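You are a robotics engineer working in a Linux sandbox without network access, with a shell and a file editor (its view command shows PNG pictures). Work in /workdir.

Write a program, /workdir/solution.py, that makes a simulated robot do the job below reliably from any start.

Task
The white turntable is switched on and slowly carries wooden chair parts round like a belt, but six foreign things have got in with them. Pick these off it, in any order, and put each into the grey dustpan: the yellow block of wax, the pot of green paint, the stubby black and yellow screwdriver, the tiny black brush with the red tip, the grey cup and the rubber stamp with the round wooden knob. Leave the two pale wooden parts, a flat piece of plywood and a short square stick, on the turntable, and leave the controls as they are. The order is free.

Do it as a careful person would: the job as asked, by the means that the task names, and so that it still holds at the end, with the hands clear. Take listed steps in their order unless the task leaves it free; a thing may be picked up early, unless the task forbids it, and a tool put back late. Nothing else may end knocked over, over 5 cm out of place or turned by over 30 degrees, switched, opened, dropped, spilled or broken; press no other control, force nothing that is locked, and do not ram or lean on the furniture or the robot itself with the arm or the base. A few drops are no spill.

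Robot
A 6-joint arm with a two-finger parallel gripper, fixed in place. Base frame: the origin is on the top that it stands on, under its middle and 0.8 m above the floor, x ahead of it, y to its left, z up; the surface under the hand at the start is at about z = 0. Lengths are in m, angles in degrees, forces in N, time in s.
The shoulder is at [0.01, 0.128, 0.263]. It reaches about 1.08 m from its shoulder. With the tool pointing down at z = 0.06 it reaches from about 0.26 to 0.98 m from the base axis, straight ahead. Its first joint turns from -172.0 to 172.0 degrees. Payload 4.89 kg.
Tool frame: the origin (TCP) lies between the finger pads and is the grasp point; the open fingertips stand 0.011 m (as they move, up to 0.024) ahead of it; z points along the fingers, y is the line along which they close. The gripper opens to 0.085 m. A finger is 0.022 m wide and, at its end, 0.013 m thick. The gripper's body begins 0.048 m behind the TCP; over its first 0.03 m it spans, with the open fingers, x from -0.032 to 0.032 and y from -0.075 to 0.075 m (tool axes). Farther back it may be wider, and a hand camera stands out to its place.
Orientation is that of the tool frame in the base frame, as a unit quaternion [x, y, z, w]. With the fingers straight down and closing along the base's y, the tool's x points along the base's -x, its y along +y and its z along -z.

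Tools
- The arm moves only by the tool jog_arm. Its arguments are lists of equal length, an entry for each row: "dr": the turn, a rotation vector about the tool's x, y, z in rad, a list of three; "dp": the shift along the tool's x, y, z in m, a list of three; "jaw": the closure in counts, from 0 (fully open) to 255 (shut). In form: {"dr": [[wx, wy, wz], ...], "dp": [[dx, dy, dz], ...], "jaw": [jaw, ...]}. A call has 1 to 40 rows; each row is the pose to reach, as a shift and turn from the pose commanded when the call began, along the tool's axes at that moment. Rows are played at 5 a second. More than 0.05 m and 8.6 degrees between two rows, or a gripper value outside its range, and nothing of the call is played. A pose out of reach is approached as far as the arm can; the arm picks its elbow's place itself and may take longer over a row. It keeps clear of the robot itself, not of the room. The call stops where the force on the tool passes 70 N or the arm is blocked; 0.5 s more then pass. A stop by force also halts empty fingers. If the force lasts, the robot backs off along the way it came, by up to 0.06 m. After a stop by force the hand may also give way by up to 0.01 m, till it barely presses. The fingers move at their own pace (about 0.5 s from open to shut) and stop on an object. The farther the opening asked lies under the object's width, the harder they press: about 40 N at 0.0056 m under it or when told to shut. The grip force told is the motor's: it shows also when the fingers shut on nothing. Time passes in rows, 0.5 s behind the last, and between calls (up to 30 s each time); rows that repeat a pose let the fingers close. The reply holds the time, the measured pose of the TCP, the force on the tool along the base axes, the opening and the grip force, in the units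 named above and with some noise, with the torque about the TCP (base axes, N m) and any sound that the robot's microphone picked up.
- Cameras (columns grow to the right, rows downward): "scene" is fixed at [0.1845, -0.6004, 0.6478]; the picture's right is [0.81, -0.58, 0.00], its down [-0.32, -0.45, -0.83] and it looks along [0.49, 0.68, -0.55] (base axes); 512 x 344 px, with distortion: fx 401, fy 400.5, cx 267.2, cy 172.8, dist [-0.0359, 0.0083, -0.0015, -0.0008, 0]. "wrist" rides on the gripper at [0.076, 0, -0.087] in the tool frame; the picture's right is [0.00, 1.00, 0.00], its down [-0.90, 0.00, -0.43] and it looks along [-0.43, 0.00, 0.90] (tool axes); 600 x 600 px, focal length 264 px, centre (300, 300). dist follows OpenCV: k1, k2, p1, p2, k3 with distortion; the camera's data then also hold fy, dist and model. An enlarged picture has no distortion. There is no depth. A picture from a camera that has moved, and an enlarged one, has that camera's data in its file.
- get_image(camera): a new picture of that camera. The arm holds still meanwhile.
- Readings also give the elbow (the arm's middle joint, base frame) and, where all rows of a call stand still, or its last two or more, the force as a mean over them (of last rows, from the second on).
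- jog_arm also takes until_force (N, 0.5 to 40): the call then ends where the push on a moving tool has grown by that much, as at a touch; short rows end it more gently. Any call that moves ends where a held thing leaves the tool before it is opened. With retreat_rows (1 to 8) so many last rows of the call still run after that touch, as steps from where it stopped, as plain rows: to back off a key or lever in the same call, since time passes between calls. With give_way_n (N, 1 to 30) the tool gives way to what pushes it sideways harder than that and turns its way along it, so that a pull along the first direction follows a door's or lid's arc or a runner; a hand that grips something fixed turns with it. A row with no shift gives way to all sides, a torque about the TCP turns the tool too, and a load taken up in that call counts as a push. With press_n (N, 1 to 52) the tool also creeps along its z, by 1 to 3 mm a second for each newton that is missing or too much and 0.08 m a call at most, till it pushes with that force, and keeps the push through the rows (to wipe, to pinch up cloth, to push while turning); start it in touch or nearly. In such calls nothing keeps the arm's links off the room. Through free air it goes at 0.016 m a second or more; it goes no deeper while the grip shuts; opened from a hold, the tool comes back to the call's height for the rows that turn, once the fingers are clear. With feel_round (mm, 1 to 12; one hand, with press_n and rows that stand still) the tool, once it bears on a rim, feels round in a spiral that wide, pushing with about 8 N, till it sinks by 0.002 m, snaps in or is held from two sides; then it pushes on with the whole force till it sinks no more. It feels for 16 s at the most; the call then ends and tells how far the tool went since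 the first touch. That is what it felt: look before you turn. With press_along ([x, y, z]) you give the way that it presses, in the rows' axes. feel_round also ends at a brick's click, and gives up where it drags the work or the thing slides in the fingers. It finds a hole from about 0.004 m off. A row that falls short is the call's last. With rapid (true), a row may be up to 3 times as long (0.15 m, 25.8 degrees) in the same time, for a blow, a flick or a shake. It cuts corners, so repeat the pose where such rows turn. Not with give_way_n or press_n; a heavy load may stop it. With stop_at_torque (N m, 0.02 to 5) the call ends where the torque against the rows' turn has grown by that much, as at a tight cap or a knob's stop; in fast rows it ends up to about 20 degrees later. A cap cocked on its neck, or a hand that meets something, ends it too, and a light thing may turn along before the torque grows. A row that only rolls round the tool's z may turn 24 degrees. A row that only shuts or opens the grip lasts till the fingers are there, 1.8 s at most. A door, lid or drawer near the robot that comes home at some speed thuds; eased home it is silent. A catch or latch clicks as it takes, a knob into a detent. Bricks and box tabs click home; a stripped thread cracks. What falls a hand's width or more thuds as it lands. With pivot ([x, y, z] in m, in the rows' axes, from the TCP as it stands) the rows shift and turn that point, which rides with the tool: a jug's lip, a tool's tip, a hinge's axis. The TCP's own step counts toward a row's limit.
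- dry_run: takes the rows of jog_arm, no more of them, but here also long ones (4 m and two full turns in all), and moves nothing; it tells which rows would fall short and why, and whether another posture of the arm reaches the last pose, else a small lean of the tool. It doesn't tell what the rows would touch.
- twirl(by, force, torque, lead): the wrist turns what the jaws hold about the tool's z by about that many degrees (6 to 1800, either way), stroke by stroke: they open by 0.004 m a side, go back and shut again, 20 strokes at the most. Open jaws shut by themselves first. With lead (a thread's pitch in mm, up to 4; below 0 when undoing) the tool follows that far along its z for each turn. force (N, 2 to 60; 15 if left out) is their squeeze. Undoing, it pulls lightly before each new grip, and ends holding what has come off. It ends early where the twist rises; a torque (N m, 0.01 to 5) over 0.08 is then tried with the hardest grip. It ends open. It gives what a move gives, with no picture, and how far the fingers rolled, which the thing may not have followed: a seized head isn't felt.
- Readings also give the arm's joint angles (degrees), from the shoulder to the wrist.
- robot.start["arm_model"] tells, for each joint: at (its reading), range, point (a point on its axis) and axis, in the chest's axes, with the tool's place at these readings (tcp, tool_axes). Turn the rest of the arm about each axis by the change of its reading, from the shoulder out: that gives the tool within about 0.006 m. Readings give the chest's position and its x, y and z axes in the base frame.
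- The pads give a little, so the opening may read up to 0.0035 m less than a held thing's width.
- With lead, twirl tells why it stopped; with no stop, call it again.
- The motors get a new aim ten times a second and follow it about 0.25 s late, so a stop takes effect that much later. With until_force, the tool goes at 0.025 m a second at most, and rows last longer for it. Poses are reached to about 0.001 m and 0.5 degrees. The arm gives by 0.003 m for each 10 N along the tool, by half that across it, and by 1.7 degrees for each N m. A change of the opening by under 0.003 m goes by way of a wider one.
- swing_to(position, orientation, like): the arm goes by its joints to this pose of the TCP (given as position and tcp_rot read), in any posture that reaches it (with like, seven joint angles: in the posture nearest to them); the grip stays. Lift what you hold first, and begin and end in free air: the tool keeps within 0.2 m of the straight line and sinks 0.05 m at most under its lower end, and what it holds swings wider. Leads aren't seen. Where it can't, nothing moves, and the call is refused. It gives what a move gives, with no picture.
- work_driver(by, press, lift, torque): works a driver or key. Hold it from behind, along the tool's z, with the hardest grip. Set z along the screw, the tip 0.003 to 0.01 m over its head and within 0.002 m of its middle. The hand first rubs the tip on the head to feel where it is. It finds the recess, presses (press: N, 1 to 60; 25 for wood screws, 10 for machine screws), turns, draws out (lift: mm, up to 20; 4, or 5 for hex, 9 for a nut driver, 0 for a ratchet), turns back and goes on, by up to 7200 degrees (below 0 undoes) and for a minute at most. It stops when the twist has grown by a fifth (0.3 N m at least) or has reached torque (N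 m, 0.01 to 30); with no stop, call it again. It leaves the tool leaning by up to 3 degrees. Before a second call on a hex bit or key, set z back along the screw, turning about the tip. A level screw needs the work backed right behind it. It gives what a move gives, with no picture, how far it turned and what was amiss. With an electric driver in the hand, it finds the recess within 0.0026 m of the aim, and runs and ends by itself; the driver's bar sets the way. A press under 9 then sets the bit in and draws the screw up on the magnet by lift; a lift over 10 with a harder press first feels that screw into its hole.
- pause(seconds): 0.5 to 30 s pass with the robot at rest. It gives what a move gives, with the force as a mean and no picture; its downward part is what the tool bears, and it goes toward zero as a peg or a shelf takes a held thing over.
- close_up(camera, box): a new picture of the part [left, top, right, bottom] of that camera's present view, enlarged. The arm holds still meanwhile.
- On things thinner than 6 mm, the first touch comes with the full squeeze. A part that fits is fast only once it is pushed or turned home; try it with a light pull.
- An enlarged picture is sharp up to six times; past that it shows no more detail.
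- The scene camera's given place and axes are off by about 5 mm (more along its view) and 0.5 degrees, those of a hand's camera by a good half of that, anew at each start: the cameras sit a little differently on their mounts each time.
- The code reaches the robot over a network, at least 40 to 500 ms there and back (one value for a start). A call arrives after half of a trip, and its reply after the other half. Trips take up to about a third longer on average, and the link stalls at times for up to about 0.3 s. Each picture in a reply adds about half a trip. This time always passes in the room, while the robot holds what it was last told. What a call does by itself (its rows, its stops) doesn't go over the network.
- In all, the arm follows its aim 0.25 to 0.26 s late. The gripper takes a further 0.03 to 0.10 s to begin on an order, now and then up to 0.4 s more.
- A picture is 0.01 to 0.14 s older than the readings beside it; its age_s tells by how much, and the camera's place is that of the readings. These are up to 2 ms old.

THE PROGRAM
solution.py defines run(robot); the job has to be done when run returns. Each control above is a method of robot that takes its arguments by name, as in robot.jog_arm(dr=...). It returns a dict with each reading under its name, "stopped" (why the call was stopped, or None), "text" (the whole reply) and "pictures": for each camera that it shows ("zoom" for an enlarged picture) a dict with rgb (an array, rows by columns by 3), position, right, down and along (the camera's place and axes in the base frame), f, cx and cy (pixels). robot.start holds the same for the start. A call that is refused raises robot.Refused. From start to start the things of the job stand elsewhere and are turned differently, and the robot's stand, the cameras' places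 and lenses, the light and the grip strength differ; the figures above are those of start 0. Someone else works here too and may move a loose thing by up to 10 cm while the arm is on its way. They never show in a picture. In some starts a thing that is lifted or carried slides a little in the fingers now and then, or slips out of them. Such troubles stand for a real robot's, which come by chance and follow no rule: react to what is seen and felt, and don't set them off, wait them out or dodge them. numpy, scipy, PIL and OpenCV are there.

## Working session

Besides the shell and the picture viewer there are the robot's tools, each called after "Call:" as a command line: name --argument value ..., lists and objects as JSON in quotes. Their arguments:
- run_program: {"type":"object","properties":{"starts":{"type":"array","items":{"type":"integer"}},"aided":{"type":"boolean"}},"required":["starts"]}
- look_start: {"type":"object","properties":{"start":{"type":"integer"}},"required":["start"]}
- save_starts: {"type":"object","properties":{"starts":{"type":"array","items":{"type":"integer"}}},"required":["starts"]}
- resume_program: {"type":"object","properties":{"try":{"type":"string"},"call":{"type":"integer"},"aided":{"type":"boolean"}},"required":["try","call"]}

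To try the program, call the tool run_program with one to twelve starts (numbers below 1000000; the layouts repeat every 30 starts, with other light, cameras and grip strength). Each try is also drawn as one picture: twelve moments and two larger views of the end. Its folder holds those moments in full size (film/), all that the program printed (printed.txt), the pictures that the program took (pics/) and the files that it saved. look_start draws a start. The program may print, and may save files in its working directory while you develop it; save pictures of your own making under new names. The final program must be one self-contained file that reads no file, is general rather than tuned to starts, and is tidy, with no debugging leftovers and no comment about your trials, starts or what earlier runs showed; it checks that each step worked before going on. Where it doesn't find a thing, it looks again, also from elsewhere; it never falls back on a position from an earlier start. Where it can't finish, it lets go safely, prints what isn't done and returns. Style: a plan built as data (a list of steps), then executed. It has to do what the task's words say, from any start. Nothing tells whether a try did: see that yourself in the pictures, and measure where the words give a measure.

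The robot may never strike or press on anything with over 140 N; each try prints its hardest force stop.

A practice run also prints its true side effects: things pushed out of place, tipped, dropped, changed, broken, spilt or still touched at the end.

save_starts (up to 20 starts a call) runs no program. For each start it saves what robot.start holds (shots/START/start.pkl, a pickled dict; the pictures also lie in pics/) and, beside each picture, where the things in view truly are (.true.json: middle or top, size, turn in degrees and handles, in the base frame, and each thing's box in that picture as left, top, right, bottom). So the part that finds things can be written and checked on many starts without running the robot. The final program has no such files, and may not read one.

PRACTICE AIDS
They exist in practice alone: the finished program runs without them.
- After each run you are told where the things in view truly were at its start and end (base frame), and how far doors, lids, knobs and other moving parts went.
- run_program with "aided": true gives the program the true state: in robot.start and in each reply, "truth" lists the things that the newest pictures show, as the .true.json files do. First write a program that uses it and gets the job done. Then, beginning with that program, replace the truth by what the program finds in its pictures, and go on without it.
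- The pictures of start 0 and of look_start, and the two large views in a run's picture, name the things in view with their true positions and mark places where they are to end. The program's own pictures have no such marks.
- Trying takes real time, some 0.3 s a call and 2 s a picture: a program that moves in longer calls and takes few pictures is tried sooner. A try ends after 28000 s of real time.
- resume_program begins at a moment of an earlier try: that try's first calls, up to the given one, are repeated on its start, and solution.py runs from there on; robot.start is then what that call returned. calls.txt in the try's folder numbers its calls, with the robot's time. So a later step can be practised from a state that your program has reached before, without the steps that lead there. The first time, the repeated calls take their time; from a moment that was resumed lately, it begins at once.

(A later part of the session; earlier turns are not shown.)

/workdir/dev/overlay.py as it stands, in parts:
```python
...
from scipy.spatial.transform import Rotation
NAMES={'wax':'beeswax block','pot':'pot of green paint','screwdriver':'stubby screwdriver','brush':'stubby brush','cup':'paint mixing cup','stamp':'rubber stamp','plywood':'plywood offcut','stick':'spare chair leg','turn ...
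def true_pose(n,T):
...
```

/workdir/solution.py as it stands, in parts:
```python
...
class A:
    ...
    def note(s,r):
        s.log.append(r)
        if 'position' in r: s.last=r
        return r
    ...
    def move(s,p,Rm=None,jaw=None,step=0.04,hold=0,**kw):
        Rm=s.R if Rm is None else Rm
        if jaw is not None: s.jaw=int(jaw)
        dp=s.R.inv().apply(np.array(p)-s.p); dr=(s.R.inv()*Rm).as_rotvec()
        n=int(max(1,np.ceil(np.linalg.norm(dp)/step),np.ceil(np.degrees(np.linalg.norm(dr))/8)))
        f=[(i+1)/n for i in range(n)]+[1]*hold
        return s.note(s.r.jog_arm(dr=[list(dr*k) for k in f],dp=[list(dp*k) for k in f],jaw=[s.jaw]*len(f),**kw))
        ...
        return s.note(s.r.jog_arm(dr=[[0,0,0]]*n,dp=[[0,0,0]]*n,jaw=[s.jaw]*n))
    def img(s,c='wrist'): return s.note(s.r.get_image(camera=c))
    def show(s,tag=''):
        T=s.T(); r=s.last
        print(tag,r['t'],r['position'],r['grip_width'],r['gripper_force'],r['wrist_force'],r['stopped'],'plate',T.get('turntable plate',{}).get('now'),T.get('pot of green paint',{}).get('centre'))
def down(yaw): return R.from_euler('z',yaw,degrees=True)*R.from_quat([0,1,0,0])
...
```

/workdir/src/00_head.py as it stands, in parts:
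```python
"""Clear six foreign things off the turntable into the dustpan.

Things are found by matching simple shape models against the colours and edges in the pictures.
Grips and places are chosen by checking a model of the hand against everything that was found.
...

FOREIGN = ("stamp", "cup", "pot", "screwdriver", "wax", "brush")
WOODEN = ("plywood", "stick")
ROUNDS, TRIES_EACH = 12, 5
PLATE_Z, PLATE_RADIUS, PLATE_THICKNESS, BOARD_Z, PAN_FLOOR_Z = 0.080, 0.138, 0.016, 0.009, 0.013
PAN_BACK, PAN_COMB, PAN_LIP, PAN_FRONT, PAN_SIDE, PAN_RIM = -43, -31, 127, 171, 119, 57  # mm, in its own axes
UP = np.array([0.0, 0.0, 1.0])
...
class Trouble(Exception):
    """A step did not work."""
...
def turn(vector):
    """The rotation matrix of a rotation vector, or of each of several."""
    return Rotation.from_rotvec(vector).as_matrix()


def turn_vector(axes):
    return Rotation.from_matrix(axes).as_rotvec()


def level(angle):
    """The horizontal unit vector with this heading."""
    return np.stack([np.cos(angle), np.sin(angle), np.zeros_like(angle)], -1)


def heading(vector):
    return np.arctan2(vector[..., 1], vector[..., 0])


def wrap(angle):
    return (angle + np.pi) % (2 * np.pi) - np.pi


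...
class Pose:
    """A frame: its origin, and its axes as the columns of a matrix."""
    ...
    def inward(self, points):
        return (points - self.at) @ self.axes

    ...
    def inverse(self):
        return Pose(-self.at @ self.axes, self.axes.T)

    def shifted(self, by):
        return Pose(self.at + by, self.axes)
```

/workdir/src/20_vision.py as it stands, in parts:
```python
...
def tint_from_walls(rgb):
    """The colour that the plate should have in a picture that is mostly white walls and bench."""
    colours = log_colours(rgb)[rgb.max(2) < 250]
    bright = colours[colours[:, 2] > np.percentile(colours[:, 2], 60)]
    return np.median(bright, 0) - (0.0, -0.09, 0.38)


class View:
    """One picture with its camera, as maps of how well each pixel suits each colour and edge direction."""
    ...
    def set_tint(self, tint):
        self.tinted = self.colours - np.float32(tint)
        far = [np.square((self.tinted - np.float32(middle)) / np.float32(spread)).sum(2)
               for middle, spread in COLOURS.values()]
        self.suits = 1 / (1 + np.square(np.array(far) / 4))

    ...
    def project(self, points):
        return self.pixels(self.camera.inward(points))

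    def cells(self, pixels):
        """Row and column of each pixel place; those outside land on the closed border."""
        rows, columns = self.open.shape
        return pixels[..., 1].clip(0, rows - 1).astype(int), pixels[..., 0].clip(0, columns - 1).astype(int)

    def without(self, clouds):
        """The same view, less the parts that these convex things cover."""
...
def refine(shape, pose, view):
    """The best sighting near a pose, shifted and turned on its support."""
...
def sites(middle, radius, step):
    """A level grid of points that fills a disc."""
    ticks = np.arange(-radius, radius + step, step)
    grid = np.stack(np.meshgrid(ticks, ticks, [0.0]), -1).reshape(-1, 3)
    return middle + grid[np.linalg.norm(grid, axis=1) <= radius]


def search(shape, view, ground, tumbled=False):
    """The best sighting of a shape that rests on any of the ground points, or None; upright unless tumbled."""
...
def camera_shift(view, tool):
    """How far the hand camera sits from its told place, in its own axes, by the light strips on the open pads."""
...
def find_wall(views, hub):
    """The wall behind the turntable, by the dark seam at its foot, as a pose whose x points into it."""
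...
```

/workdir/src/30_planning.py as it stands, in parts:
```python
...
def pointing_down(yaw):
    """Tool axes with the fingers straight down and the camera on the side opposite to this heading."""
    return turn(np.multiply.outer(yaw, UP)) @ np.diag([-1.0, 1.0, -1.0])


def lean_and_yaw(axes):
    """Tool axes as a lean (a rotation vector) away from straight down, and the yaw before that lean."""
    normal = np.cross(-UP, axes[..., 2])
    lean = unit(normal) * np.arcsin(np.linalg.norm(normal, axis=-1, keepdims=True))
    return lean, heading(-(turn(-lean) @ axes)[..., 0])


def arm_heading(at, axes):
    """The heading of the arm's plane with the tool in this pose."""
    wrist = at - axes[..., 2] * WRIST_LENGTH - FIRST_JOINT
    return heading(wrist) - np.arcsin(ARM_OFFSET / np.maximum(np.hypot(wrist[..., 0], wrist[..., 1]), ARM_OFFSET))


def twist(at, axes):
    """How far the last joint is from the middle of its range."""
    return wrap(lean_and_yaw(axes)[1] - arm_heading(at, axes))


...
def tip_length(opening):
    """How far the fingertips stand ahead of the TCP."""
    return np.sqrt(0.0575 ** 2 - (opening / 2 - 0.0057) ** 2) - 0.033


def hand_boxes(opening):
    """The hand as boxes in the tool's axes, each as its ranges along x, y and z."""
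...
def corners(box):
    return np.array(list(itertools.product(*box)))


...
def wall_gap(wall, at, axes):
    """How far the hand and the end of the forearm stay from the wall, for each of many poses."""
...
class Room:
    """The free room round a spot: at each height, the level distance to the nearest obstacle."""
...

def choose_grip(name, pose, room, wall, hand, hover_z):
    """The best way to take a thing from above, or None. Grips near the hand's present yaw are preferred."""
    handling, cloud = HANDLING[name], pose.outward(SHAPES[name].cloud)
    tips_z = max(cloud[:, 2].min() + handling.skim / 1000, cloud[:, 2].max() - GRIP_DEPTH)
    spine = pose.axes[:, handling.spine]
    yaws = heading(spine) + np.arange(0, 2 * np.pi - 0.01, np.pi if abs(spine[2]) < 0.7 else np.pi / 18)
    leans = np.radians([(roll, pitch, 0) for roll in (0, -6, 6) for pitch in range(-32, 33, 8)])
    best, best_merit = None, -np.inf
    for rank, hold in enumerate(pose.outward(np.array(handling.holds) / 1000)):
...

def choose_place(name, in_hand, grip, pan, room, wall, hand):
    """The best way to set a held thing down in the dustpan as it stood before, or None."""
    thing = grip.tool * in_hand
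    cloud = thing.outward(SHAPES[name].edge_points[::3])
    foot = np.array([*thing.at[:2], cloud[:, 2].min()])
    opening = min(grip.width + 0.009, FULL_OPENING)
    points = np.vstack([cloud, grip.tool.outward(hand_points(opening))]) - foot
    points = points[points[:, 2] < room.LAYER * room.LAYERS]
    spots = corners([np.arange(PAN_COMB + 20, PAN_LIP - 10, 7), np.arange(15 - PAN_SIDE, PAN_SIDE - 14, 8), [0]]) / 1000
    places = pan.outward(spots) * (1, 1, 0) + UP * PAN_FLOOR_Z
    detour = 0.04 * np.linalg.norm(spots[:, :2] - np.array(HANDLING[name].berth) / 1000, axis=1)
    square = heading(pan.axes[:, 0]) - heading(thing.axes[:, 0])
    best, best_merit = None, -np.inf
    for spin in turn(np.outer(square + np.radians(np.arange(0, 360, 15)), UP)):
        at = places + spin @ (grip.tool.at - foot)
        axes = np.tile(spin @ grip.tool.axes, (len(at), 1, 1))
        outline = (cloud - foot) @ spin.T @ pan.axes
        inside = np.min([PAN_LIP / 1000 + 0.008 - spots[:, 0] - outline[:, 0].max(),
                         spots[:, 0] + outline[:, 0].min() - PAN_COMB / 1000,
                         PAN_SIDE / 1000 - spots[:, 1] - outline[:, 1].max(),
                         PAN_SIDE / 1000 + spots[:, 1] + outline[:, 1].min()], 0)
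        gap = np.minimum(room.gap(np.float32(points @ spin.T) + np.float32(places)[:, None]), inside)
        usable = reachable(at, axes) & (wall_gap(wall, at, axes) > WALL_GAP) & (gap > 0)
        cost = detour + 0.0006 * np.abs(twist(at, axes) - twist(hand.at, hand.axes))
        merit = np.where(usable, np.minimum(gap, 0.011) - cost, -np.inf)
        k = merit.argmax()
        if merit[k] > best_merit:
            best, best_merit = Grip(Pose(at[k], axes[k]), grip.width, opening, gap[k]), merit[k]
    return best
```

```bash
cd /workdir && cat > src/40_arm.py <<'EOF'


# ---------------------------------------------------------------- the arm

ROW_TIME, ROWS_A_CALL, FEELING_STEP, TOUCH_FORCE = 0.2, 40, 0.0048, 4.0


class Arm:
    """Moves in the base frame, made of the robot's jogs along the tool's axes."""

    def __init__(self, robot):
        self.robot, self.jaw, self.wall = robot, 0, None
        self.note(robot.start)
        self.aim = self.pose

    def note(self, reply):
        self.pose = Pose(np.array(reply["position"]), Rotation.from_quat(reply["tcp_rot"]).as_matrix())
        self.opening, self.clock = reply["grip_width"], reply["t"] - time.process_time()

    def now(self):
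        return self.clock + time.process_time()

    def play(self, poses, **options):
        """Go through the poses. Tells why the arm was stopped, or None."""
        for first in range(0, len(poses), ROWS_A_CALL):
            batch = poses[first:first + ROWS_A_CALL]
            rows = [self.aim.inverse() * pose for pose in batch]
            reply = self.robot.jog_arm(dp=[row.at.tolist() for row in rows], jaw=[self.jaw] * len(rows),
                                       dr=[turn_vector(row.axes).tolist() for row in rows], **options)
            self.note(reply)
            if reply["stopped"]:
                turning = np.linalg.norm(turn_vector(rows[-1].axes)) > 0.01
                self.aim = Pose(self.pose.at, (self.pose if turning else self.aim).axes)
                return reply["stopped"]
            self.aim = batch[-1]
        self.aim = Pose(self.pose.at, self.aim.axes)
        return None

    def line(self, start, end):
        """Poses along a straight line that start and end gently, and give the wall a berth while turning."""
        leans = lean_and_yaw(np.array([start.axes, end.axes]))[0]
        twists = twist(start.at, start.axes), twist(end.at, end.axes)
        swing = wrap(arm_heading(end.at, end.axes) - arm_heading(start.at, start.axes)) + twists[1] - twists[0]
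        angle = abs(swing) + np.linalg.norm(leans[1] - leans[0])
        count = int(max(np.linalg.norm(end.at - start.at) / 0.024, angle / np.radians(5.4))) + 2
        share = np.linspace(0, 1, count + 1)[1:, None]
        share = share ** 2 * (3 - 2 * share)
        at = start.at + share * (end.at - start.at)
        yaws = lean_and_yaw(start.axes)[1] + share[:, 0] * swing
        axes = turn(leans[0] + share * (leans[1] - leans[0])) @ pointing_down(yaws)
        if self.wall:
            at -= np.outer(np.maximum(WALL_GAP - 0.005 - wall_gap(self.wall, at, axes), 0), self.wall.axes[:, 0])
        return [Pose(*pose) for pose in zip(at, axes)]

    def go(self, *stations):
        """Move through free air by straight lines."""
        poses = []
        for start, end in zip((self.aim, *stations), stations):
            if np.linalg.norm(end.at - start.at) > 0.0003 or not np.allclose(end.axes, start.axes, atol=0.002):
                poses += self.line(start, end)
        stopped = self.play(poses + [stations[-1]])
        if stopped:
            raise Trouble(f"the arm was stopped on its way ({stopped})")
        if np.linalg.norm(self.pose.at - stations[-1].at) > 0.012:
            raise Trouble("the arm did not get where it was sent")

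    def travel(self, goal):
        """Reach a pose from above: straight up first, or straight down last."""
        height = max(self.aim.at[2], goal.at[2])
        self.go(self.aim.at_height(height), goal.at_height(height), goal)

    def feel(self, place):
        """Move slowly to a place, or until something is touched. Tells whether it was."""
        count = int(np.linalg.norm(place - self.aim.at) / FEELING_STEP) + 1
        poses = [Pose(at, self.aim.axes) for at in np.linspace(self.aim.at, place, count + 1)[1:]]
        return self.play(poses, until_force=TOUCH_FORCE) is not None

    def set_opening(self, opening):
        """Ask for an opening; the fingers go there with the next move."""
        self.jaw = int(np.clip(round(255 * (1 - opening / FULL_OPENING)), 0, 255))

    def grip(self, opening):
        self.set_opening(opening)
        self.play([self.aim] * 3)
EOF
python3 - <<'EOF'
h=open('/workdir/src/00_head.py').read()
h=h.replace('''        return Pose(self.at + by, self.axes)
''','''        return Pose(self.at + by, self.axes)

    def at_height(self, z):
        return Pose(np.array([*self.at[:2], z]), self.axes)
''')
open('/workdir/src/00_head.py','w').write(h)
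EOF
cat > src/50_job.py <<'EOF'


# ---------------------------------------------------------------- the job

class Job:
    """What is known of the workplace, and the steps that the plan is made of."""

    def __init__(self, robot):
        self.robot, self.arm = robot, Arm(robot)
        self.poses = {}                  # where each thing was last seen or set down, as of self.when
        self.seen = set()                # those that the latest pictures bear out
        self.tries = dict.fromkeys(FOREIGN, 0)
        self.spin, self.when = 0.0, 0.0
        self.held = self.grip = self.in_hand = self.dropped_at = None
        picture = robot.start["pictures"]["wrist"]
        self.tint = tint_from_walls(picture["rgb"])
        self.shift = camera_shift(View(picture, self.tint), self.arm.pose)

    # ------------------------------------------------------------ what is where

    @property
    def hub(self):
        return self.poses["turntable"].at

    def cloud(self, name):
        return self.poses[name].outward(SHAPES[name].cloud)

    def over_plate(self, points, margin=0.0):
        return np.linalg.norm((points - self.hub)[..., :2], axis=-1) < PLATE_RADIUS + margin

    def over_pan(self, points):
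        x, y, _ = self.poses["dustpan"].inward(points).T * 1000
        return (PAN_BACK < x) & (x < PAN_FRONT) & (np.abs(y) < PAN_SIDE)

    def on_plate(self, name):
        return name in FOREIGN + WOODEN and self.poses[name].at[2] > PLATE_Z

    def in_pan(self, name):
        x, y, _ = self.poses["dustpan"].inward(self.poses[name].at) * 1000
        return not self.on_plate(name) and PAN_BACK < x < PAN_LIP and abs(y) < PAN_SIDE

    def left_over(self):
        return [name for name in FOREIGN if name not in self.seen or not self.in_pan(name)]

    def carried(self, until):
        """How the plate moves between the time of the poses and a later one."""
        axes = turn(UP * self.spin * (until - self.when))
        return Pose(self.hub - axes @ self.hub, axes)

    def ahead(self, name, pose, seconds):
        """A pose that goes with a thing, as it will be so many seconds from now."""
        return self.carried(self.arm.now() + seconds) * pose if self.on_plate(name) else pose

    def advance(self, until):
        motion = self.carried(until)
        self.poses.update({name: motion * pose for name, pose in self.poses.items() if self.on_plate(name)})
        self.when = until

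    def room(self, middle, ignored=()):
        clouds = [self.cloud(name) for name in self.poses if name not in ("dustpan", *ignored)]
        pan = self.cloud("dustpan")
        return Room(middle, clouds + [pan[pan[:, 2] > PAN_FLOOR_Z + 0.002]])

    def ceiling(self):
        """The height above which hand and load pass over everything."""
        return max(self.cloud(name)[:, 2].max() for name in self.poses) + HEADROOM

    def hover_z(self):
        return self.ceiling() + tip_length(0.0)

    # ------------------------------------------------------------ looking

    def wrist_view(self):
        view = View(self.robot.get_image(camera="wrist")["pictures"]["wrist"], self.tint)
        view.camera = view.camera.shifted(view.camera.axes @ self.shift)
        hand = [corners(box) for box in hand_boxes(self.arm.opening) if box[2].max() > -0.08]
        load = [self.in_hand.outward(SHAPES[self.held].cloud)] if self.held else []
        return view.without(self.arm.pose.outward(cloud) for cloud in hand + load)

    def grounds(self, name):
        """Where to search for a thing, the likeliest place first."""
        step, last = SHAPES[name].step, self.poses.get(name)
        if name == "dustpan":
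            return [sites(last.at, 0.2, step)]
        plate = sites(self.hub, PLATE_RADIUS, step)
        if name in WOODEN or not last:
            return [plate]
        pan = sites(self.poses["dustpan"].outward(np.array([0.06, 0, 0])), 0.17, step) * (1, 1, 0) + UP * PAN_FLOOR_Z
        board = sites(last.at_height(BOARD_Z).at, 0.2, step)
        grounds = [plate, pan[self.over_pan(pan)], board[~self.over_pan(board) & ~self.over_plate(board, -0.01)]]
        return grounds if self.on_plate(name) else [grounds[1], grounds[0], grounds[2]]

    def uncovered(self, view, name, height):
        """The view, less the other things that stand high enough to hide this one."""
        others = [self.cloud(other) for other in self.seen | {"turntable"} if other not in (name, "dustpan")]
        return view.without(cloud for cloud in others if cloud[:, 2].max() > height)

    def update(self, name, view):
        """Bear out where a thing is, or find where it has gone."""
        shape, last = SHAPES[name], self.poses.get(name)
        if last:
            found = refine(shape, last, self.uncovered(view, name, last.at[2]))
            if found.sight < ENOUGH_SIGHT and name in self.seen:
                return
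            if found.score >= shape.good:
                if found.sight > 0.7 or name not in self.seen:
                    self.poses[name] = found.pose
                self.seen.add(name)
                return
        self.seen.discard(name)
        for ground in self.grounds(name):
            found = search(shape, self.uncovered(view, name, ground[0, 2] + 0.01), ground, tumbled=bool(last))
            if found and found.score >= shape.good:
                self.poses[name] = found.pose
                self.seen.add(name)
                return

    def look(self, view=None):
        now = self.arm.now()
        view = view or self.wrist_view()
        self.advance(now)
        for name in ("dustpan", *FOREIGN, *WOODEN):
            if name != self.held:
                self.update(name, view)

    def lookout(self, target, yaw=0.0, height=0.33):
        """A pose from which the hand camera sees a spot and its surroundings, turned by yaw degrees."""
        outward = heading(target - FIRST_JOINT)
        reach = np.clip(np.linalg.norm((target - FIRST_JOINT)[:2]) - 0.03 - 0.04 * self.over_plate(target), 0.3, 0.78)
        return Pose(FIRST_JOINT + level(outward) * reach, pointing_down(outward + np.radians(yaw))).at_height(height)

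    def visit(self, pose):
        self.arm.set_opening(FULL_OPENING)
        self.arm.travel(pose)

    # ------------------------------------------------------------ steps

    def find_workplace(self):
        """Find turntable, dustpan and wall: roughly from afar, then the turntable and wall from close by."""
        def wide_views():
            yield self.robot.start["pictures"]["scene"]
            yield self.robot.get_image(camera="scene")["pictures"]["scene"]
            for angle in np.radians([0, -45, 45]):
                self.visit(Pose(level(angle) * 0.5 + UP * 0.42, pointing_down(angle)))
                yield self.robot.get_image(camera="wrist")["pictures"]["wrist"]

        for picture in wide_views():
            wide = View(picture, tint_from_walls(picture["rgb"]))
            for name, z in (("turntable", PLATE_Z - PLATE_THICKNESS), ("dustpan", BOARD_Z)):
                if name not in self.poses:
                    found = search(SHAPES[name], wide, sites(np.array([0.5, 0, z]), 0.8, SHAPES[name].step))
                    if found and found.score >= SHAPES[name].good:
                        self.poses[name] = found.pose
            if "turntable" in self.poses and "dustpan" in self.poses:
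                break
        else:
            raise Trouble("the turntable and the dustpan were not both found")

        self.visit(self.lookout(self.hub, height=0.35))
        view = self.wrist_view()
        self.tint = np.median(view.colours[view.cells(view.project(sites(self.hub, 0.12, 0.004)))], 0)
        view.set_tint(self.tint)
        found = search(SHAPES["turntable"], view, sites(self.hub - UP * PLATE_THICKNESS, 0.06, 0.006))
        if not found or found.score < SHAPES["turntable"].good:
            del self.poses["turntable"]
            raise Trouble("the turntable was not found from close by")
        self.poses["turntable"] = found.pose
        self.arm.wall = find_wall([wide, view], self.hub)

    def time_turntable(self):
        """Measure how fast the plate turns, from two pictures taken from one place."""
        def bearings():
            for name in FOREIGN + WOODEN:
                self.poses.pop(name, None)
                self.seen.discard(name)
            self.look()
            return self.when, {name: heading(self.poses[name].at - self.hub) for name in self.seen & set(FOREIGN)}

        first_time, first = bearings()
        self.arm.note(self.robot.pause(seconds=2))
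        second_time, second = bearings()
        angles = [wrap(second[name] - first[name]) for name in first.keys() & second.keys()]
        if angles and abs(np.median(angles)) > np.radians(1):
            self.spin = np.median(angles) / (second_time - first_time)

    def survey(self):
        """Look at plate and dustpan afresh, and from further places while a thing is missing."""
        def pan_middle():
            return self.poses["dustpan"].outward(np.array([0.05, 0, 0]))

        self.seen.clear()
        stations = [(lambda: self.hub, 0), (pan_middle, 0), (lambda: self.hub, 70), (pan_middle, 70),
                    (lambda: self.hub, -70), (pan_middle, -70)]
        for count, (target, yaw) in enumerate(stations):
            if count >= 2 and self.seen >= {"dustpan", *FOREIGN}:
                return
            self.visit(self.lookout(target(), yaw))
            self.look()

    def plan_grip(self, name, gone=()):
        ignored = (name, *gone, "turntable") if self.on_plate(name) else (name, *gone)
        room = self.room(self.poses[name].at, ignored)
        return choose_grip(name, self.poses[name], room, self.arm.wall, self.arm.aim, self.hover_z())

    def pick(self, name):
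        """Hover over a thing, see where it is now, go down, grip it and lift it."""
        arm, grip = self.arm, None
        self.tries[name] += 1
        for _ in range(5):
            if name not in self.seen:
                raise Trouble(f"the {name} is not where it was")
            hovered, grip = grip, self.plan_grip(name)
            if not grip:
                raise Trouble(f"there is no room to grip the {name}")
            if hovered and np.linalg.norm((grip.tool.at - arm.aim.at)[:2]) < 0.03 \
                    and np.linalg.norm(turn_vector(grip.tool.axes.T @ arm.aim.axes)) < 0.5:
                break
            self.visit(self.ahead(name, grip.tool, 6).at_height(self.hover_z()))
            self.look()
        else:
            raise Trouble(f"the {name} keeps changing its place")

        arm.set_opening(grip.opening)
        descent = (arm.aim.at[2] - grip.tool.at[2]) / FEELING_STEP * ROW_TIME
        goal = self.ahead(name, grip.tool, descent + 3)
        arm.go(goal.at_height(arm.aim.at[2]))
        skim = HANDLING[name].skim
        if arm.feel(goal.at - UP * (0.0 if skim else 0.012)):
            if arm.pose.at[2] > goal.at[2] + 0.005:
                raise Trouble(f"the hand met something on its way down to the {name}")
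            arm.go(arm.aim.shifted(UP * max(skim / 1000, 0.0005)))
        arm.grip(0.0)
        if not max(grip.width - 0.012, 0.0008) < arm.opening < grip.width + 0.008:
            arm.grip(grip.opening)
            raise Trouble(f"the fingers did not close on the {name}")

        self.held, self.grip = name, grip
        self.in_hand = grip.tool.inverse() * self.poses.pop(name)
        self.grip.tool = arm.aim
        self.seen.discard(name)
        arm.go(arm.aim.at_height(self.carry_z()))
        self.check_hold()

    def carry_z(self):
        foot = (self.grip.tool * self.in_hand).outward(SHAPES[self.held].cloud)[:, 2].min()
        return self.ceiling() + self.grip.tool.at[2] - foot

    def holding(self):
        return self.arm.opening > max(self.grip.width * 0.4 - 0.002, 0.0008)

    def check_hold(self):
        if not self.holding():
            raise Trouble(f"the {self.held} slipped out of the fingers")

    def put(self, name):
        """Carry the held thing to a free spot in the dustpan, see that it is still free, and set it down."""
        arm, place = self.arm, None
        for _ in range(6):
            hovered, pan = place, self.poses["dustpan"]
            room = self.room(pan.outward(np.array([0.05, 0, 0])))
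            place = choose_place(name, self.in_hand, self.grip, pan, room, arm.wall, arm.aim)
            if not place:
                raise Trouble(f"there is no room for the {name} in the dustpan")
            arm.travel(place.tool.at_height(self.carry_z()))
            self.check_hold()
            if hovered and "dustpan" in self.seen and np.linalg.norm(place.tool.at - hovered.tool.at) < 0.03:
                touched = arm.feel(place.tool.at - UP * 0.012)
                self.check_hold()
                if not touched or arm.pose.at[2] < place.tool.at[2] + 0.025:
                    return self.release(place.opening)
                arm.go(arm.aim.at_height(self.carry_z()))
            self.look()
        raise Trouble(f"the {name} could not be set down in the dustpan")

    def release(self, opening):
        name, self.held = self.held, None
        self.poses[name] = self.arm.aim * self.in_hand
        self.seen.add(name)
        self.arm.grip(opening)
        self.arm.go(self.arm.aim.at_height(self.hover_z()))

    def let_go(self):
        """Empty the hand safely and lift it: a thing still held goes back where it came from."""
        arm = self.arm
        if self.held:
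            arm.grip(0.0)
            if self.holding():
                arm.travel(self.grip.tool.at_height(self.carry_z()))
                arm.feel(self.grip.tool.at - UP * 0.005)
                return self.release(self.grip.opening)
            self.poses[self.held], self.held = arm.pose * self.in_hand, None
        if "turntable" in self.poses and arm.aim.at[2] < self.hover_z():
            arm.go(arm.aim.at_height(self.hover_z()))

    # ------------------------------------------------------------ plans

    def plan_look(self):
        first_time = [] if self.arm.wall else [("find_workplace",), ("time_turntable",)]
        return first_time + [("survey",)]

    def plan_moves(self):
        """Take the tall things first, unless one of them is hemmed in by the others."""
        waiting = [name for name in self.left_over() if name in self.seen and self.tries[name] < TRIES_EACH]
        order = []
        while waiting:
            gaps = {}
            for name in waiting:
                grip = self.plan_grip(name, gone=order)
                gaps[name] = grip.gap if grip else 0
                if gaps[name] > 0.005:
                    break
            order.append(max(gaps, key=gaps.get))
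            waiting.remove(order[-1])
        return [(step, name) for name in order for step in ("pick", "put")]


def execute(job, plan):
    """Run the steps of a plan until one fails. Tells whether all of them worked."""
    for step, *arguments in plan:
        try:
            getattr(job, step)(*arguments)
        except (Trouble, job.robot.Refused) as trouble:
            print(f"{step}: {trouble}")
            if step != "let_go":
                execute(job, [("let_go",)])
            return False
    return True


def run(robot):
    job = Job(robot)
    for rounds_left in reversed(range(ROUNDS)):
        if execute(job, job.plan_look()):
            plan = job.plan_moves()
            if not plan or not rounds_left:
                break
            execute(job, plan)
    for name in job.left_over():
        print(f"Not done: the {name} was not seen in the dustpan.")
EOF
cat > dev/spy.py <<'EOF'


# ======== development only
import pickle, os
_NAMES={'wax':'beeswax block','pot':'pot of green paint','screwdriver':'stubby screwdriver','brush':'stubby brush','cup':'paint mixing cup','stamp':'rubber stamp','plywood':'plywood offcut','stick':'spare chair leg','turntable':'turntable plate','dustpan':'dustpan'}
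np.set_printoptions(precision=3,suppress=True,linewidth=200)
_LOG=[]; _DATA=[]; _run=run
def _say(*a): _LOG.append(' '.join(str(x) for x in a))
class _Spy:
    def __init__(s,r): s._r=r; s.start=r.start; s.Refused=r.Refused; s.truth={}; s.n=0; s.pic=None
    def __getattr__(s,k):
        f=getattr(s._r,k)
        def g(**kw):
            r=f(**kw); s.n+=1
            if k=='get_image': s.pic=r['pictures']; s.truth={t['name']:t for t in r.get('truth',[])}
            if k=='jog_arm': _say('   call',s.n,'t',r['t'],'rows',len(kw['dp']),'jaw',kw['jaw'][0],r['position'],r['grip_width'],r['wrist_force'],(r['stopped'] or '')[:110])
            return r
        return g
def _wrap(name):
    f=getattr(Job,name)
    def g(self,*a,**k):
        if name not in('look',): _say(name,*a)
        before={n:p for n,p in self.poses.items()}; seen=set(self.seen); t0=time.process_time()
        try: r=f(self,*a,**k)
        except Exception as e: _say('  !!',name,repr(e)); raise
        if name=='look':
            T=self.robot.truth; out=[]
            for n,p in self.poses.items():
                if n=='turntable': continue
                e=f'{np.round((p.at-T[_NAMES[n]]["centre"])[:2]*1000).astype(int)}' if _NAMES[n] in T else ''
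                mv=np.linalg.norm(p.at-before[n].at) if n in before else 0
                out.append(f"{n}{'' if n in self.seen else '?'}{e}{'(%.2f)'%_SC[n] if n in _SC else ''}{' MOVED %d'%(mv*1000) if mv>0.008 else ''}")
            _say('  look',len(_DATA),'cpu %.1f'%(time.process_time()-t0),*out); _SC.clear()
            _DATA.append(dict(pic=self.robot.pic['wrist'],truth=T,tint=self.tint,shift=self.shift,tool=(self.arm.pose.at,self.arm.pose.axes),opening=self.arm.opening,held=self.held,in_hand=self.in_hand and (self.in_hand.at,self.in_hand.axes),
                before={n:(p.at,p.axes) for n,p in before.items()},seen_before=seen,after={n:(p.at,p.axes) for n,p in self.poses.items()},seen=set(self.seen),wall=self.arm.wall and (self.arm.wall.at,self.arm.wall.axes)))
        if name=='time_turntable': _say('  spin',self.spin,'hub',self.hub,'wall',np.degrees(heading(self.arm.wall.axes[:,0])).round(),self.arm.wall.inward(self.hub)[0].round(3),'shift',self.shift*1000)
        return r
    setattr(Job,name,g)
for _n in ('look','find_workplace','time_turntable','survey','pick','put','let_go'): _wrap(_n)
_SC={}; _rate=rate
def rate(shape,pose,view):
    s=_rate(shape,pose,view); n=[k for k,v in SHAPES.items() if v is shape][0]
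    if s.sight>=0.5: _SC[n]=max(_SC.get(n,0),s.score)
    return s
def _wrap2(name):
    f=globals()[name]
    def g(n,*a):
        t0=time.process_time(); r=f(n,*a)
        _say('  ',name,n,r and f'at {r.tool.at} lean {np.degrees(lean_and_yaw(r.tool.axes)[0]).round()} twist {np.degrees(twist(r.tool.at,r.tool.axes)):.0f} w {r.width*1000:.0f} open {r.opening*1000:.0f} gap {r.gap*1000:.1f}','cpu %.1f'%(time.process_time()-t0))
        return r
    globals()[name]=g
_wrap2('choose_grip'); _wrap2('choose_place')
def run(robot):
    try: _run(_Spy(robot))
    finally:
        open('log.txt','w').write('\n'.join(_LOG)+'\n'); pickle.dump(_DATA,open('looks.pkl','wb'))
EOF
cat > dev/build.sh <<'EOF'
#!/bin/bash
cd /workdir; cat src/*.py > solution.py
[ "$1" = dev ] && cat dev/spy.py >> solution.py
python3 -c "import solution" && wc -l solution.py
EOF
chmod +x dev/build.sh; dev/build.sh dev; ls runs/005_start26; cat runs/005_start26/*.txt | grep -i -E "wax" | head
```

```text
1121 solution.py
calls.txt
film
film.png
log.pkl
pics
printed.txt
solution.py
```

Call:
run_program --starts '[60]' --aided true

```text
start 60: the program ran to its end; ended at 278 s after 86 calls; force stops 0; side effects: mixing cup broken; picture: runs/008_start60/film.png
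truly, at the start (base frame, m): beeswax block middle [0.779, -0.089, 0.091], turned -152.0 degrees; dustpan middle [0.545, -0.069, 0.041], turned -61.0 degrees; pot of green paint middle [0.855, -0.137, 0.103], turned -152.0 degrees; stubby screwdriver middle [0.935, -0.096, 0.096], turned -152.0 degrees; stubby brush middle [0.938, -0.006, 0.082], turned -152.0 degrees; paint mixing cup middle [0.87, 0.029, 0.103], turned 20.0 degrees; rubber stamp middle [0.77, 0.005, 0.119], turned 94.0 degrees; teach arm upper link middle [0.498, 0.227, 0.127], turned to -0.0 degrees (shut 0.0, open 60.0); teach arm swivel middle [0.498, 0.262, 0.085], turned to -0.0 degrees (shut 0.0, open -45.0); teach arm fore link middle [0.51, 0.203, 0.09], turned to 0.0 degrees (shut 0.0, open 100.0); yellow signal wire middle [0.55, 0.255, 0.068]; green signal wire middle [0.548, 0.262, 0.063]; grey signal wire middle [0.555, 0.254, 0.064]; sleeved lead middle [0.535, 0.28, 0.053]; white potentiometer lead middle [0.525, 0.284, 0.045]; red potentiometer lead middle [0.537, 0.267, 0.037]
truly, at the end (base frame, m): beeswax block middle [0.545, -0.17, 0.024], turned 120.0 degrees; dustpan middle [0.545, -0.069, 0.041], turned -60.0 degrees; pot of green paint middle [0.614, -0.044, 0.036], turned -137.0 degrees; stubby screwdriver middle [0.64, -0.144, 0.03], turned -136.0 degrees; stubby brush middle [0.602, -0.124, 0.016], turned -61.0 degrees; paint mixing cup middle [0.551, -0.083, 0.035], turned -3.0 degrees; rubber stamp middle [0.484, -0.113, 0.051], turned 65.0 degrees; lid of the green paint middle [0.614, -0.044, 0.057], turned -137.0 degrees; teach arm upper link middle [0.498, 0.227, 0.127], turned to -0.0 degrees (shut 0.0, open 60.0); teach arm fore link middle [0.51, 0.203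, 0.09], turned to 0.0 degrees (shut 0.0, open 100.0); plywood offcut middle [0.848, -0.053, 0.085], turned -152.0 degrees; turntable plate middle [0.859, -0.047, 0.072], turned to -17.2 degrees (shut 0.0, open 90.0); red wrist wire middle [0.492, 0.2, 0.048]; spare chair leg middle [0.889, -0.051, 0.085], turned -152.0 degrees; teach arm hand middle [0.495, 0.21, 0.038], turned to 0.0 degrees (shut 0.0, open 110.0); teach arm swivel middle [0.498, 0.262, 0.085], turned to -0.0 degrees (shut 0.0, open -45.0)
truly, parts that move: teach arm upper link turns from 0 (shut) to 60 (open) degrees: -0 at the start, -0 to -0 on the way, -0 at the end; teach arm swivel turns from 0 (shut) to -45 (open) degrees: -0 at the start, -0 to -0 on the way, -0 at the end; teach arm fore link turns from 0 (shut) to 100 (open) degrees: 0 at the start, 0 to 0 on the way, 0 at the end; turntable plate turns from 0 (shut) to 90 (open) degrees: -17.2 at the start, -17.3 to -17.1 on the way, -17.2 at the end; teach arm hand turns from 0 (shut) to 110 (open) degrees: 0 at the start, 0 to 0 on the way, 0 at the end; turntable knob turns from -135 (shut) to 135 (open) degrees: 25 at the start, 25 to 25 on the way, 25 at the end; yellow play button slides from 0 (shut) to 1 (open) mm: -0 at the start, -0 to -0 on the way, -0 at the end
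```

```bash
cd /workdir && cat runs/008_start60/printed.txt; cut -c1-260 runs/008_start60/log.txt
```

```text
find_workplace
   call 1 t 10.2 rows 23 jaw 0 [0.7871, -0.0468, 0.3499] 0.0855 [0.3, -0.3, 0.7] 
time_turntable
  look 0 cpu 3.4 dustpan[ 0 -1](0.83) stamp[-1  0](0.71) cup[0 0](0.78) pot[0 0](0.74) screwdriver[-1  1](0.69) wax[-1 -2](0.88) brush[0 1](0.59) plywood[ 0 -1](0.86) stick[-1  0](0.84)
  look 1 cpu 2.3 dustpan[ 0 -1](0.84) stamp[-1 -1](0.71) cup[0 1](0.77) pot[0 0](0.73) screwdriver[-1  1](0.69) wax[-1 -2](0.89) brush[0 1](0.58) plywood[ 1 -1](0.86) stick[-1  0](0.84)
  spin 0.0 hub [ 0.856 -0.048  0.08 ] wall -46.0 -0.19 shift [-1.25  2.65  4.05]
survey
   call 6 t 27.4 rows 5 jaw 0 [0.7858, -0.0446, 0.3302] 0.0855 [0.1, -0.1, 0.7] 
  look 2 cpu 1.1 dustpan[ 0 -1](0.85) stamp[0 0](0.72) cup[0 0](0.76) pot[0 0](0.75) screwdriver[-1  0](0.70) wax[-1 -1](0.89) brush[-2  1](0.61) plywood[ 0 -1](0.89) stick[-2  0](0.87)
   call 8 t 32.1 rows 13 jaw 0 [0.5407, -0.1058, 0.3302] 0.0855 [0.2, 0.0, 0.0] 
  look 3 cpu 0.9 dustpan[-3  0](0.75) stamp[0 0] cup[0 0] pot[0 0] screwdriver[-1  0] wax[-1 -1](0.84) brush[-2  1] plywood[ 0 -1] stick[-2  0]
   choose_grip stamp at [0.77  0.005 0.149] lean [ 0. -0.  0.] twist 10 w 33 open 55 gap 12.0 cpu 0.8
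   choose_grip cup at [0.87  0.029 0.115] lean [ 0. -0.  0.] twist 17 w 60 open 82 gap 12.0 cpu 0.7
   choose_grip pot at [ 0.855 -0.137  0.121] lean [ 0. -0.  0.] twist 19 w 52 open 74 gap 12.0 cpu 0.8
   choose_grip screwdriver at [ 0.956 -0.087  0.107] lean [ 3. -7.  0.] twist 37 w 34 open 56 gap 12.0 cpu 0.1
   choose_grip wax at [ 0.778 -0.09   0.106] lean [ 0. -0.  0.] twist 44 w 45 open 67 gap 12.0 cpu 0.2
   choose_grip brush at [ 0.936 -0.005  0.104] lean [ 0. -0.  0.] twist 37 w 5 open 27 gap 12.0 cpu 0.4
pick stamp
   choose_grip stamp at [0.77  0.005 0.149] lean [ 0. -0.  0.] twist 10 w 33 open 55 gap 12.0 cpu 0.8
   call 10 t 42.5 rows 19 jaw 0 [0.7694, 0.0042, 0.2094] 0.0855 [-0.4, -0.5, 0.2] 
  look 4 cpu 1.0 dustpan[-3  0] stamp[1 0](0.72) cup[0 0](0.64) pot[0 0] screwdriver[-1  0] wax[0 0](0.85) brush[-1  1](0.66) plywood[ 4 -2](0.80) stick[-2  0]
   choose_grip stamp at [0.771 0.005 0.149] lean [ 0. -0.  0.] twist 10 w 33 open 55 gap 12.0 cpu 1.4
   call 12 t 46.9 rows 3 jaw 89 [0.7712, 0.0052, 0.2099] 0.055 [0.2, -0.1, -0.1] 
   call 13 t 50.2 rows 13 jaw 89 [0.7713, 0.005, 0.1503] 0.055 [-0.6, -0.4, 1.0] 
   call 14 t 51.9 rows 3 jaw 255 [0.7713, 0.0051, 0.1505] 0.0313 [-0.2, -0.2, 0.8] 
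   call 15 t 53.8 rows 6 jaw 255 [0.7703, 0.0055, 0.2279] 0.0313 [0.6, 0.0, -0.4] 
put stamp
   choose_place stamp at [ 0.485 -0.113  0.082] lean [ 0. -0.  0.] twist 2 w 33 open 42 gap 12.6 cpu 1.9
   call 16 t 60.2 rows 17 jaw 255 [0.4855, -0.1131, 0.2299] 0.0313 [-0.8, -0.4, -0.5] 
  look 5 cpu 1.1 dustpan[-3  0](0.73) cup[0 0] pot[0 0] screwdriver[-1  0] wax[0 0] brush[-1  1] plywood[ 4 -2] stick
   choose_place stamp at [ 0.485 -0.113  0.082] lean [ 0. -0.  0.] twist 2 w 33 open 42 gap 12.6 cpu 1.9
   call 18 t 65.3 rows 5 jaw 255 [0.4847, -0.1138, 0.2296] 0.0313 [0.6, -0.1, -0.9] 
   call 19 t 72.8 rows 34 jaw 255 [0.4852, -0.1136, 0.0834] 0.0313 [-1.3, 0.4, 0.6] stopped in row 33: the force on the tool changed by as much as was asked; the commanded pose now lies on the r
   call 20 t 74.3 rows 3 jaw 128 [0.4851, -0.1136, 0.0834] 0.0424 [-0.1, 0.0, -0.1] 
   call 21 t 76.4 rows 7 jaw 128 [0.4839, -0.1134, 0.1841] 0.0424 [0.6, 0.4, -0.2] 
pick cup
   choose_grip cup at [0.87  0.029 0.115] lean [ 0. -0.  0.] twist 7 w 60 open 82 gap 12.0 cpu 1.2
   call 22 t 82.7 rows 20 jaw 0 [0.8715, 0.0287, 0.1842] 0.0852 [-0.3, 0.2, 0.1] 
  look 6 cpu 1.3 dustpan[-3  0] cup[-1  0](0.81) pot[ 1 -1](0.75) screwdriver[-1  0] wax[ 0 -2](0.79) brush[-1  0](0.69) plywood[ 1 -2](0.77) stick[-1 -1](0.79) stamp[ 1 -1]
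   choose_grip cup at [0.869 0.029 0.115] lean [ 0. -0.  0.] twist 7 w 60 open 82 gap 12.0 cpu 1.2
   call 24 t 87.0 rows 3 jaw 11 [0.869, 0.0291, 0.1839] 0.0811 [0.2, -0.4, 0.0] 
   call 25 t 90.7 rows 15 jaw 11 [0.8701, 0.0296, 0.1146] 0.0811 [0.1, 1.1, 0.4] 
   call 26 t 92.5 rows 3 jaw 255 [0.8698, 0.0294, 0.1167] 0.0533 [0.4, 0.5, 3.5] 
   call 27 t 94.4 rows 6 jaw 255 [0.8692, 0.03, 0.1941] 0.053 [0.8, 0.2, -1.2] 
put cup
   choose_place cup at [ 0.558 -0.08   0.048] lean [ 0. -0.  0.] twist -4 w 60 open 69 gap 11.4 cpu 1.7
   call 28 t 100.6 rows 18 jaw 255 [0.5579, -0.0812, 0.1948] 0.053 [-0.1, -0.4, -0.3] 
  look 7 cpu 1.2 dustpan[-3  0](0.75) pot[ 1 -1] screwdriver[-1 -1] wax[ 0 -2] brush[-1 -1] plywood[ 1 -2] stick[-1 -1] stamp[-2 -2](0.68)
   choose_place cup at [ 0.551 -0.084  0.048] lean [ 0. -0.  0.] twist -3 w 60 open 69 gap 12.0 cpu 1.6
   call 30 t 105.6 rows 5 jaw 255 [0.5512, -0.0827, 0.1959] 0.053 [-0.1, -0.5, 0.6] 
   call 31 t 112.9 rows 34 jaw 255 [0.551, -0.0837, 0.0499] 0.0512 [-0.3, 1.2, -0.8] stopped in row 33: the force on the tool changed by as much as was asked; the commanded pose now lies on the r
   call 32 t 114.4 rows 3 jaw 50 [0.5511, -0.0837, 0.0498] 0.0687 [-0.5, 0.0, 0.0] 
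   call 33 t 116.7 rows 8 jaw 50 [0.5502, -0.0837, 0.1841] 0.0687 [0.1, 0.3, 0.1] 
pick pot
   choose_grip pot at [ 0.856 -0.138  0.121] lean [ 0. -0.  0.] twist -1 w 52 open 74 gap 12.0 cpu 1.2
   call 34 t 121.9 rows 15 jaw 0 [0.8569, -0.1382, 0.1834] 0.0846 [0.3, 0.2, 1.0] 
  look 8 cpu 1.2 dustpan[-3  0] pot[-1 -1](0.77) screwdriver[-1 -1] wax[-1 -2](0.89) brush[-3 -2](0.73) plywood[0 0](0.88) stick[-1  0](0.91) stamp[-2 -2] cup[ 0 -1]
   choose_grip pot at [ 0.854 -0.138  0.121] lean [ 0. -0.  0.] twist -1 w 52 open 74 gap 12.0 cpu 1.4
   call 36 t 126.4 rows 3 jaw 34 [0.8544, -0.1378, 0.184] 0.0743 [-0.7, 0.0, 0.2] 
   call 37 t 129.9 rows 14 jaw 34 [0.8537, -0.1373, 0.1205] 0.0743 [0.6, 0.9, -0.2] 
   call 38 t 131.4 rows 3 jaw 255 [0.8534, -0.1374, 0.1212] 0.0512 [0.0, 0.1, 0.4] 
   call 39 t 133.2 rows 5 jaw 255 [0.8538, -0.1375, 0.182] 0.0512 [-0.3, 0.5, -0.5] 
put pot
   choose_place pot at [ 0.613 -0.048  0.054] lean [ 0. -0.  0.] twist 13 w 52 open 61 gap 13.2 cpu 1.7
   call 40 t 138.9 rows 15 jaw 255 [0.6138, -0.0487, 0.1817] 0.0512 [-0.8, -0.4, -0.9] 
  look 9 cpu 0.9 dustpan[-1 -2](0.73) screwdriver[-1 -1] wax[-1 -1] brush[-3 -2] plywood[0 0] stick[-1  0] stamp[ 0 -2](0.67) cup[-1  0](0.82)
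   choose_place pot at [ 0.612 -0.044  0.054] lean [ 0. -0.  0.] twist 13 w 52 open 61 gap 11.4 cpu 1.5
   call 42 t 143.6 rows 5 jaw 255 [0.6108, -0.0443, 0.1832] 0.0512 [-0.5, 0.9, -1.3] 
   call 43 t 150.2 rows 30 jaw 255 [0.6123, -0.0437, 0.0541] 0.0512 [-0.2, 0.4, 1.4] stopped in row 29: the force on the tool changed by as much as was asked; the commanded pose now lies on the r
   call 44 t 151.8 rows 3 jaw 73 [0.6117, -0.043, 0.054] 0.061 [0.7, 0.3, -0.5] 
   call 45 t 153.9 rows 7 jaw 73 [0.6116, -0.044, 0.1651] 0.061 [0.3, -0.5, -0.1] 
pick screwdriver
   choose_grip screwdriver at [ 0.95  -0.089  0.105] lean [ 0. -0.  0.] twist 36 w 34 open 56 gap 12.0 cpu 0.2
   call 46 t 159.0 rows 19 jaw 0 [0.9514, -0.0884, 0.165] 0.0853 [-0.6, 0.3, -0.7] 
  look 10 cpu 1.1 dustpan[-1 -2] screwdriver[1 0](0.77) wax[-1 -1] brush[2 0](0.82) plywood[1 0](0.86) stick[-1  1](0.83) stamp[ 0 -2] cup[-1  0] pot[-2  0]
   choose_grip screwdriver at [ 0.952 -0.087  0.105] lean [ 0. -0.  0.] twist 40 w 34 open 56 gap 12.0 cpu 0.2
   call 48 t 162.1 rows 3 jaw 88 [0.9521, -0.0871, 0.1663] 0.0562 [0.2, 0.7, -0.1] 
   call 49 t 165.4 rows 13 jaw 88 [0.9515, -0.087, 0.1052] 0.0562 [-0.2, -0.7, -0.3] 
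   call 50 t 166.9 rows 3 jaw 255 [0.9517, -0.087, 0.1054] 0.0351 [0.2, 1.1, -0.4] 
   call 51 t 168.6 rows 5 jaw 255 [0.952, -0.0868, 0.157] 0.0351 [0.0, -0.4, -0.5] 
put screwdriver
   choose_place screwdriver at [ 0.658 -0.122  0.038] lean [ 0. -0.  0.] twist 53 w 34 open 43 gap 11.4 cpu 2.2
   call 52 t 175.3 rows 17 jaw 255 [0.6584, -0.123, 0.1569] 0.0351 [-0.4, 0.9, -1.2] 
  look 11 cpu 1.3 dustpan[-1 -2](0.67) wax[-1 -2] brush[2 0] plywood[1 0] stick[-1  1] stamp[ 1 -1](0.62) cup[2 0](0.74) pot[0 0](0.70)
   choose_place screwdriver at [ 0.652 -0.129  0.038] lean [ 0. -0.  0.] twist 69 w 34 open 43 gap 11.4 cpu 2.0
   call 54 t 181.3 rows 7 jaw 255 [0.6512, -0.1285, 0.1582] 0.0351 [0.0, -0.1, -0.7] 
   call 55 t 187.4 rows 28 jaw 255 [0.6521, -0.1285, 0.0396] 0.0337 [-0.7, 0.2, 0.6] stopped in row 27: the force on the tool changed by as much as was asked; the commanded pose now lies on the r
   call 56 t 189.0 rows 3 jaw 127 [0.6521, -0.1285, 0.0395] 0.0433 [0.0, 0.8, -0.2] 
   call 57 t 191.1 rows 7 jaw 127 [0.6519, -0.1285, 0.1557] 0.0433 [0.0, 0.0, 0.4] 
pick wax
   choose_grip wax at [ 0.778 -0.091  0.106] lean [ 0. -0.  0.] twist 45 w 45 open 67 gap 12.0 cpu 0.3
   call 58 t 194.5 rows 10 jaw 0 [0.7787, -0.0904, 0.1567] 0.0848 [0.3, 0.6, -0.3] 
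  look 12 cpu 1.4 dustpan[-1 -2] wax[1 0](0.86) brush[2 0] plywood[-1 -1](0.88) stick[-1  1](0.83) stamp[ 1 -1] cup[2 0] pot[1 0](0.60) screwdriver[ 0 -1](0.67)
   choose_grip wax at [ 0.78  -0.089  0.106] lean [ 0. -0.  0.] twist 44 w 45 open 67 gap 12.0 cpu 0.3
   call 60 t 198.0 rows 3 jaw 55 [0.7794, -0.089, 0.1565] 0.0668 [0.2, 0.4, 0.4] 
   call 61 t 201.0 rows 11 jaw 55 [0.7795, -0.0893, 0.1062] 0.0668 [0.1, 0.5, -0.6] 
   call 62 t 202.5 rows 3 jaw 255 [0.7796, -0.0894, 0.1065] 0.0454 [-0.1, -1.7, 3.2] 
   call 63 t 204.0 rows 4 jaw 255 [0.7803, -0.0895, 0.1458] 0.0454 [0.5, 0.3, -0.7] 
put wax
   choose_place wax at [ 0.545 -0.17   0.039] lean [ 0. -0.  0.] twist -27 w 45 open 54 gap 13.0 cpu 1.8
   call 64 t 210.7 rows 19 jaw 255 [0.5451, -0.1704, 0.1456] 0.0454 [0.7, 0.3, -0.6] 
  look 13 cpu 1.3 dustpan[-1 -2](0.67) brush[2 0] plywood[-1 -1] stick[-1  1] stamp[-3  0](0.69) cup[-4 -1](0.80) pot[-4  1](0.67) screwdriver[-5  1](0.65)
   choose_place wax at [ 0.545 -0.17   0.039] lean [ 0. -0.  0.] twist -27 w 45 open 54 gap 13.0 cpu 1.9
   call 66 t 215.7 rows 3 jaw 255 [0.5446, -0.1697, 0.1464] 0.0454 [0.1, -0.1, -1.2] 
   call 67 t 221.2 rows 25 jaw 255 [0.5448, -0.1697, 0.0401] 0.0454 [0.6, -0.2, -0.2] stopped in row 24: the force on the tool changed by as much as was asked; the commanded pose now lies on the r
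   call 68 t 222.7 rows 3 jaw 94 [0.5452, -0.1705, 0.0403] 0.0539 [-1.1, -0.5, -1.1] 
   call 69 t 224.9 rows 7 jaw 94 [0.5443, -0.17, 0.1441] 0.0539 [-0.5, -0.7, 1.4] 
pick brush
   choose_grip brush at [ 0.94  -0.005  0.104] lean [ 0. -0.  0.] twist 37 w 5 open 27 gap 12.0 cpu 0.5
   call 70 t 230.3 rows 20 jaw 0 [0.9391, -0.0057, 0.1431] 0.0851 [-0.4, -0.2, -0.3] 
  look 14 cpu 1.2 dustpan[-1 -2] brush[1 0](0.73) plywood[1 0](0.87) stick[1 0](0.91) stamp[-3  0] cup[-4 -1] pot[-4  1] screwdriver[-5  1] wax[0 0]
   choose_grip brush at [ 0.939 -0.005  0.104] lean [ 0. -0.  0.] twist 37 w 5 open 27 gap 12.0 cpu 0.5
   call 72 t 234.3 rows 3 jaw 175 [0.9406, -0.005, 0.1438] 0.0271 [0.7, 0.7, -0.1] 
   call 73 t 237.2 rows 11 jaw 175 [0.9395, -0.0044, 0.1037] 0.0271 [-1.0, -0.9, 1.7] stopped in row 11: the force on the tool changed by as much as was asked; the commanded pose now lies on the r
   call 74 t 238.5 rows 3 jaw 175 [0.9395, -0.0044, 0.1046] 0.0271 [0.2, -0.4, 0.5] 
   call 75 t 240.0 rows 3 jaw 255 [0.9395, -0.0044, 0.1045] 0.0047 [-0.7, -0.1, 0.3] 
   call 76 t 241.5 rows 4 jaw 255 [0.9397, -0.0042, 0.1436] 0.0047 [0.0, -0.1, 0.6] 
put brush
   choose_place brush at [ 0.59  -0.137  0.037] lean [ 0. -0.  0.] twist 117 w 5 open 14 gap 9.0 cpu 1.5
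   call 77 t 248.1 rows 20 jaw 255 [0.5906, -0.137, 0.1453] 0.0047 [-0.5, 1.1, 0.5] 
  look 15 cpu 1.2 dustpan[-1 -2] plywood[1 0] stick[1 0] stamp[2 3](0.63) cup[-4 -1](0.67) pot[-4  1] screwdriver[2 3](0.70) wax[2 3](0.90)
   choose_place brush at [ 0.601 -0.123  0.037] lean [ 0. -0.  0.] twist 145 w 5 open 14 gap 8.7 cpu 1.8
   call 79 t 254.5 rows 10 jaw 255 [0.6005, -0.1224, 0.1447] 0.0047 [-0.3, -1.0, -0.9] 
   call 80 t 260.1 rows 25 jaw 255 [0.6011, -0.1224, 0.0373] 0.0047 [0.0, 0.1, 1.0] stopped in row 24: the force on the tool changed by as much as was asked; the commanded pose now lies on the r
   call 81 t 261.6 rows 3 jaw 214 [0.6011, -0.1224, 0.0373] 0.0142 [0.1, 0.3, 0.1] 
   call 82 t 263.8 rows 7 jaw 214 [0.6004, -0.1224, 0.1443] 0.0142 [-0.5, 0.8, -0.4] 
survey
   call 83 t 271.3 rows 34 jaw 0 [0.7855, -0.0433, 0.3296] 0.0852 [0.0, 0.4, -0.1] 
  look 16 cpu 1.7 dustpan[-1 -1](0.75) plywood[-2 -1](0.85) stick[0 0](0.85) stamp?[2 3](0.25) cup[ 2 -1](0.68) pot[-3 -1](0.56) screwdriver[-2 -1](0.64) wax[-2 -2](0.79) brush[0 0](0.74)
   call 85 t 277.1 rows 15 jaw 0 [0.5399, -0.1077, 0.33] 0.0852 [-0.1, 0.5, -1.0] 
  look 17 cpu 1.4 dustpan[-1 -1](0.72) plywood[-2 -1] stick[0 0] stamp[-1  0](0.70) cup[0 0](0.87) pot[-4  0](0.63) screwdriver[-2  1](0.64) wax[-1 -1](0.91) brush[-4  3](0.75)
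```

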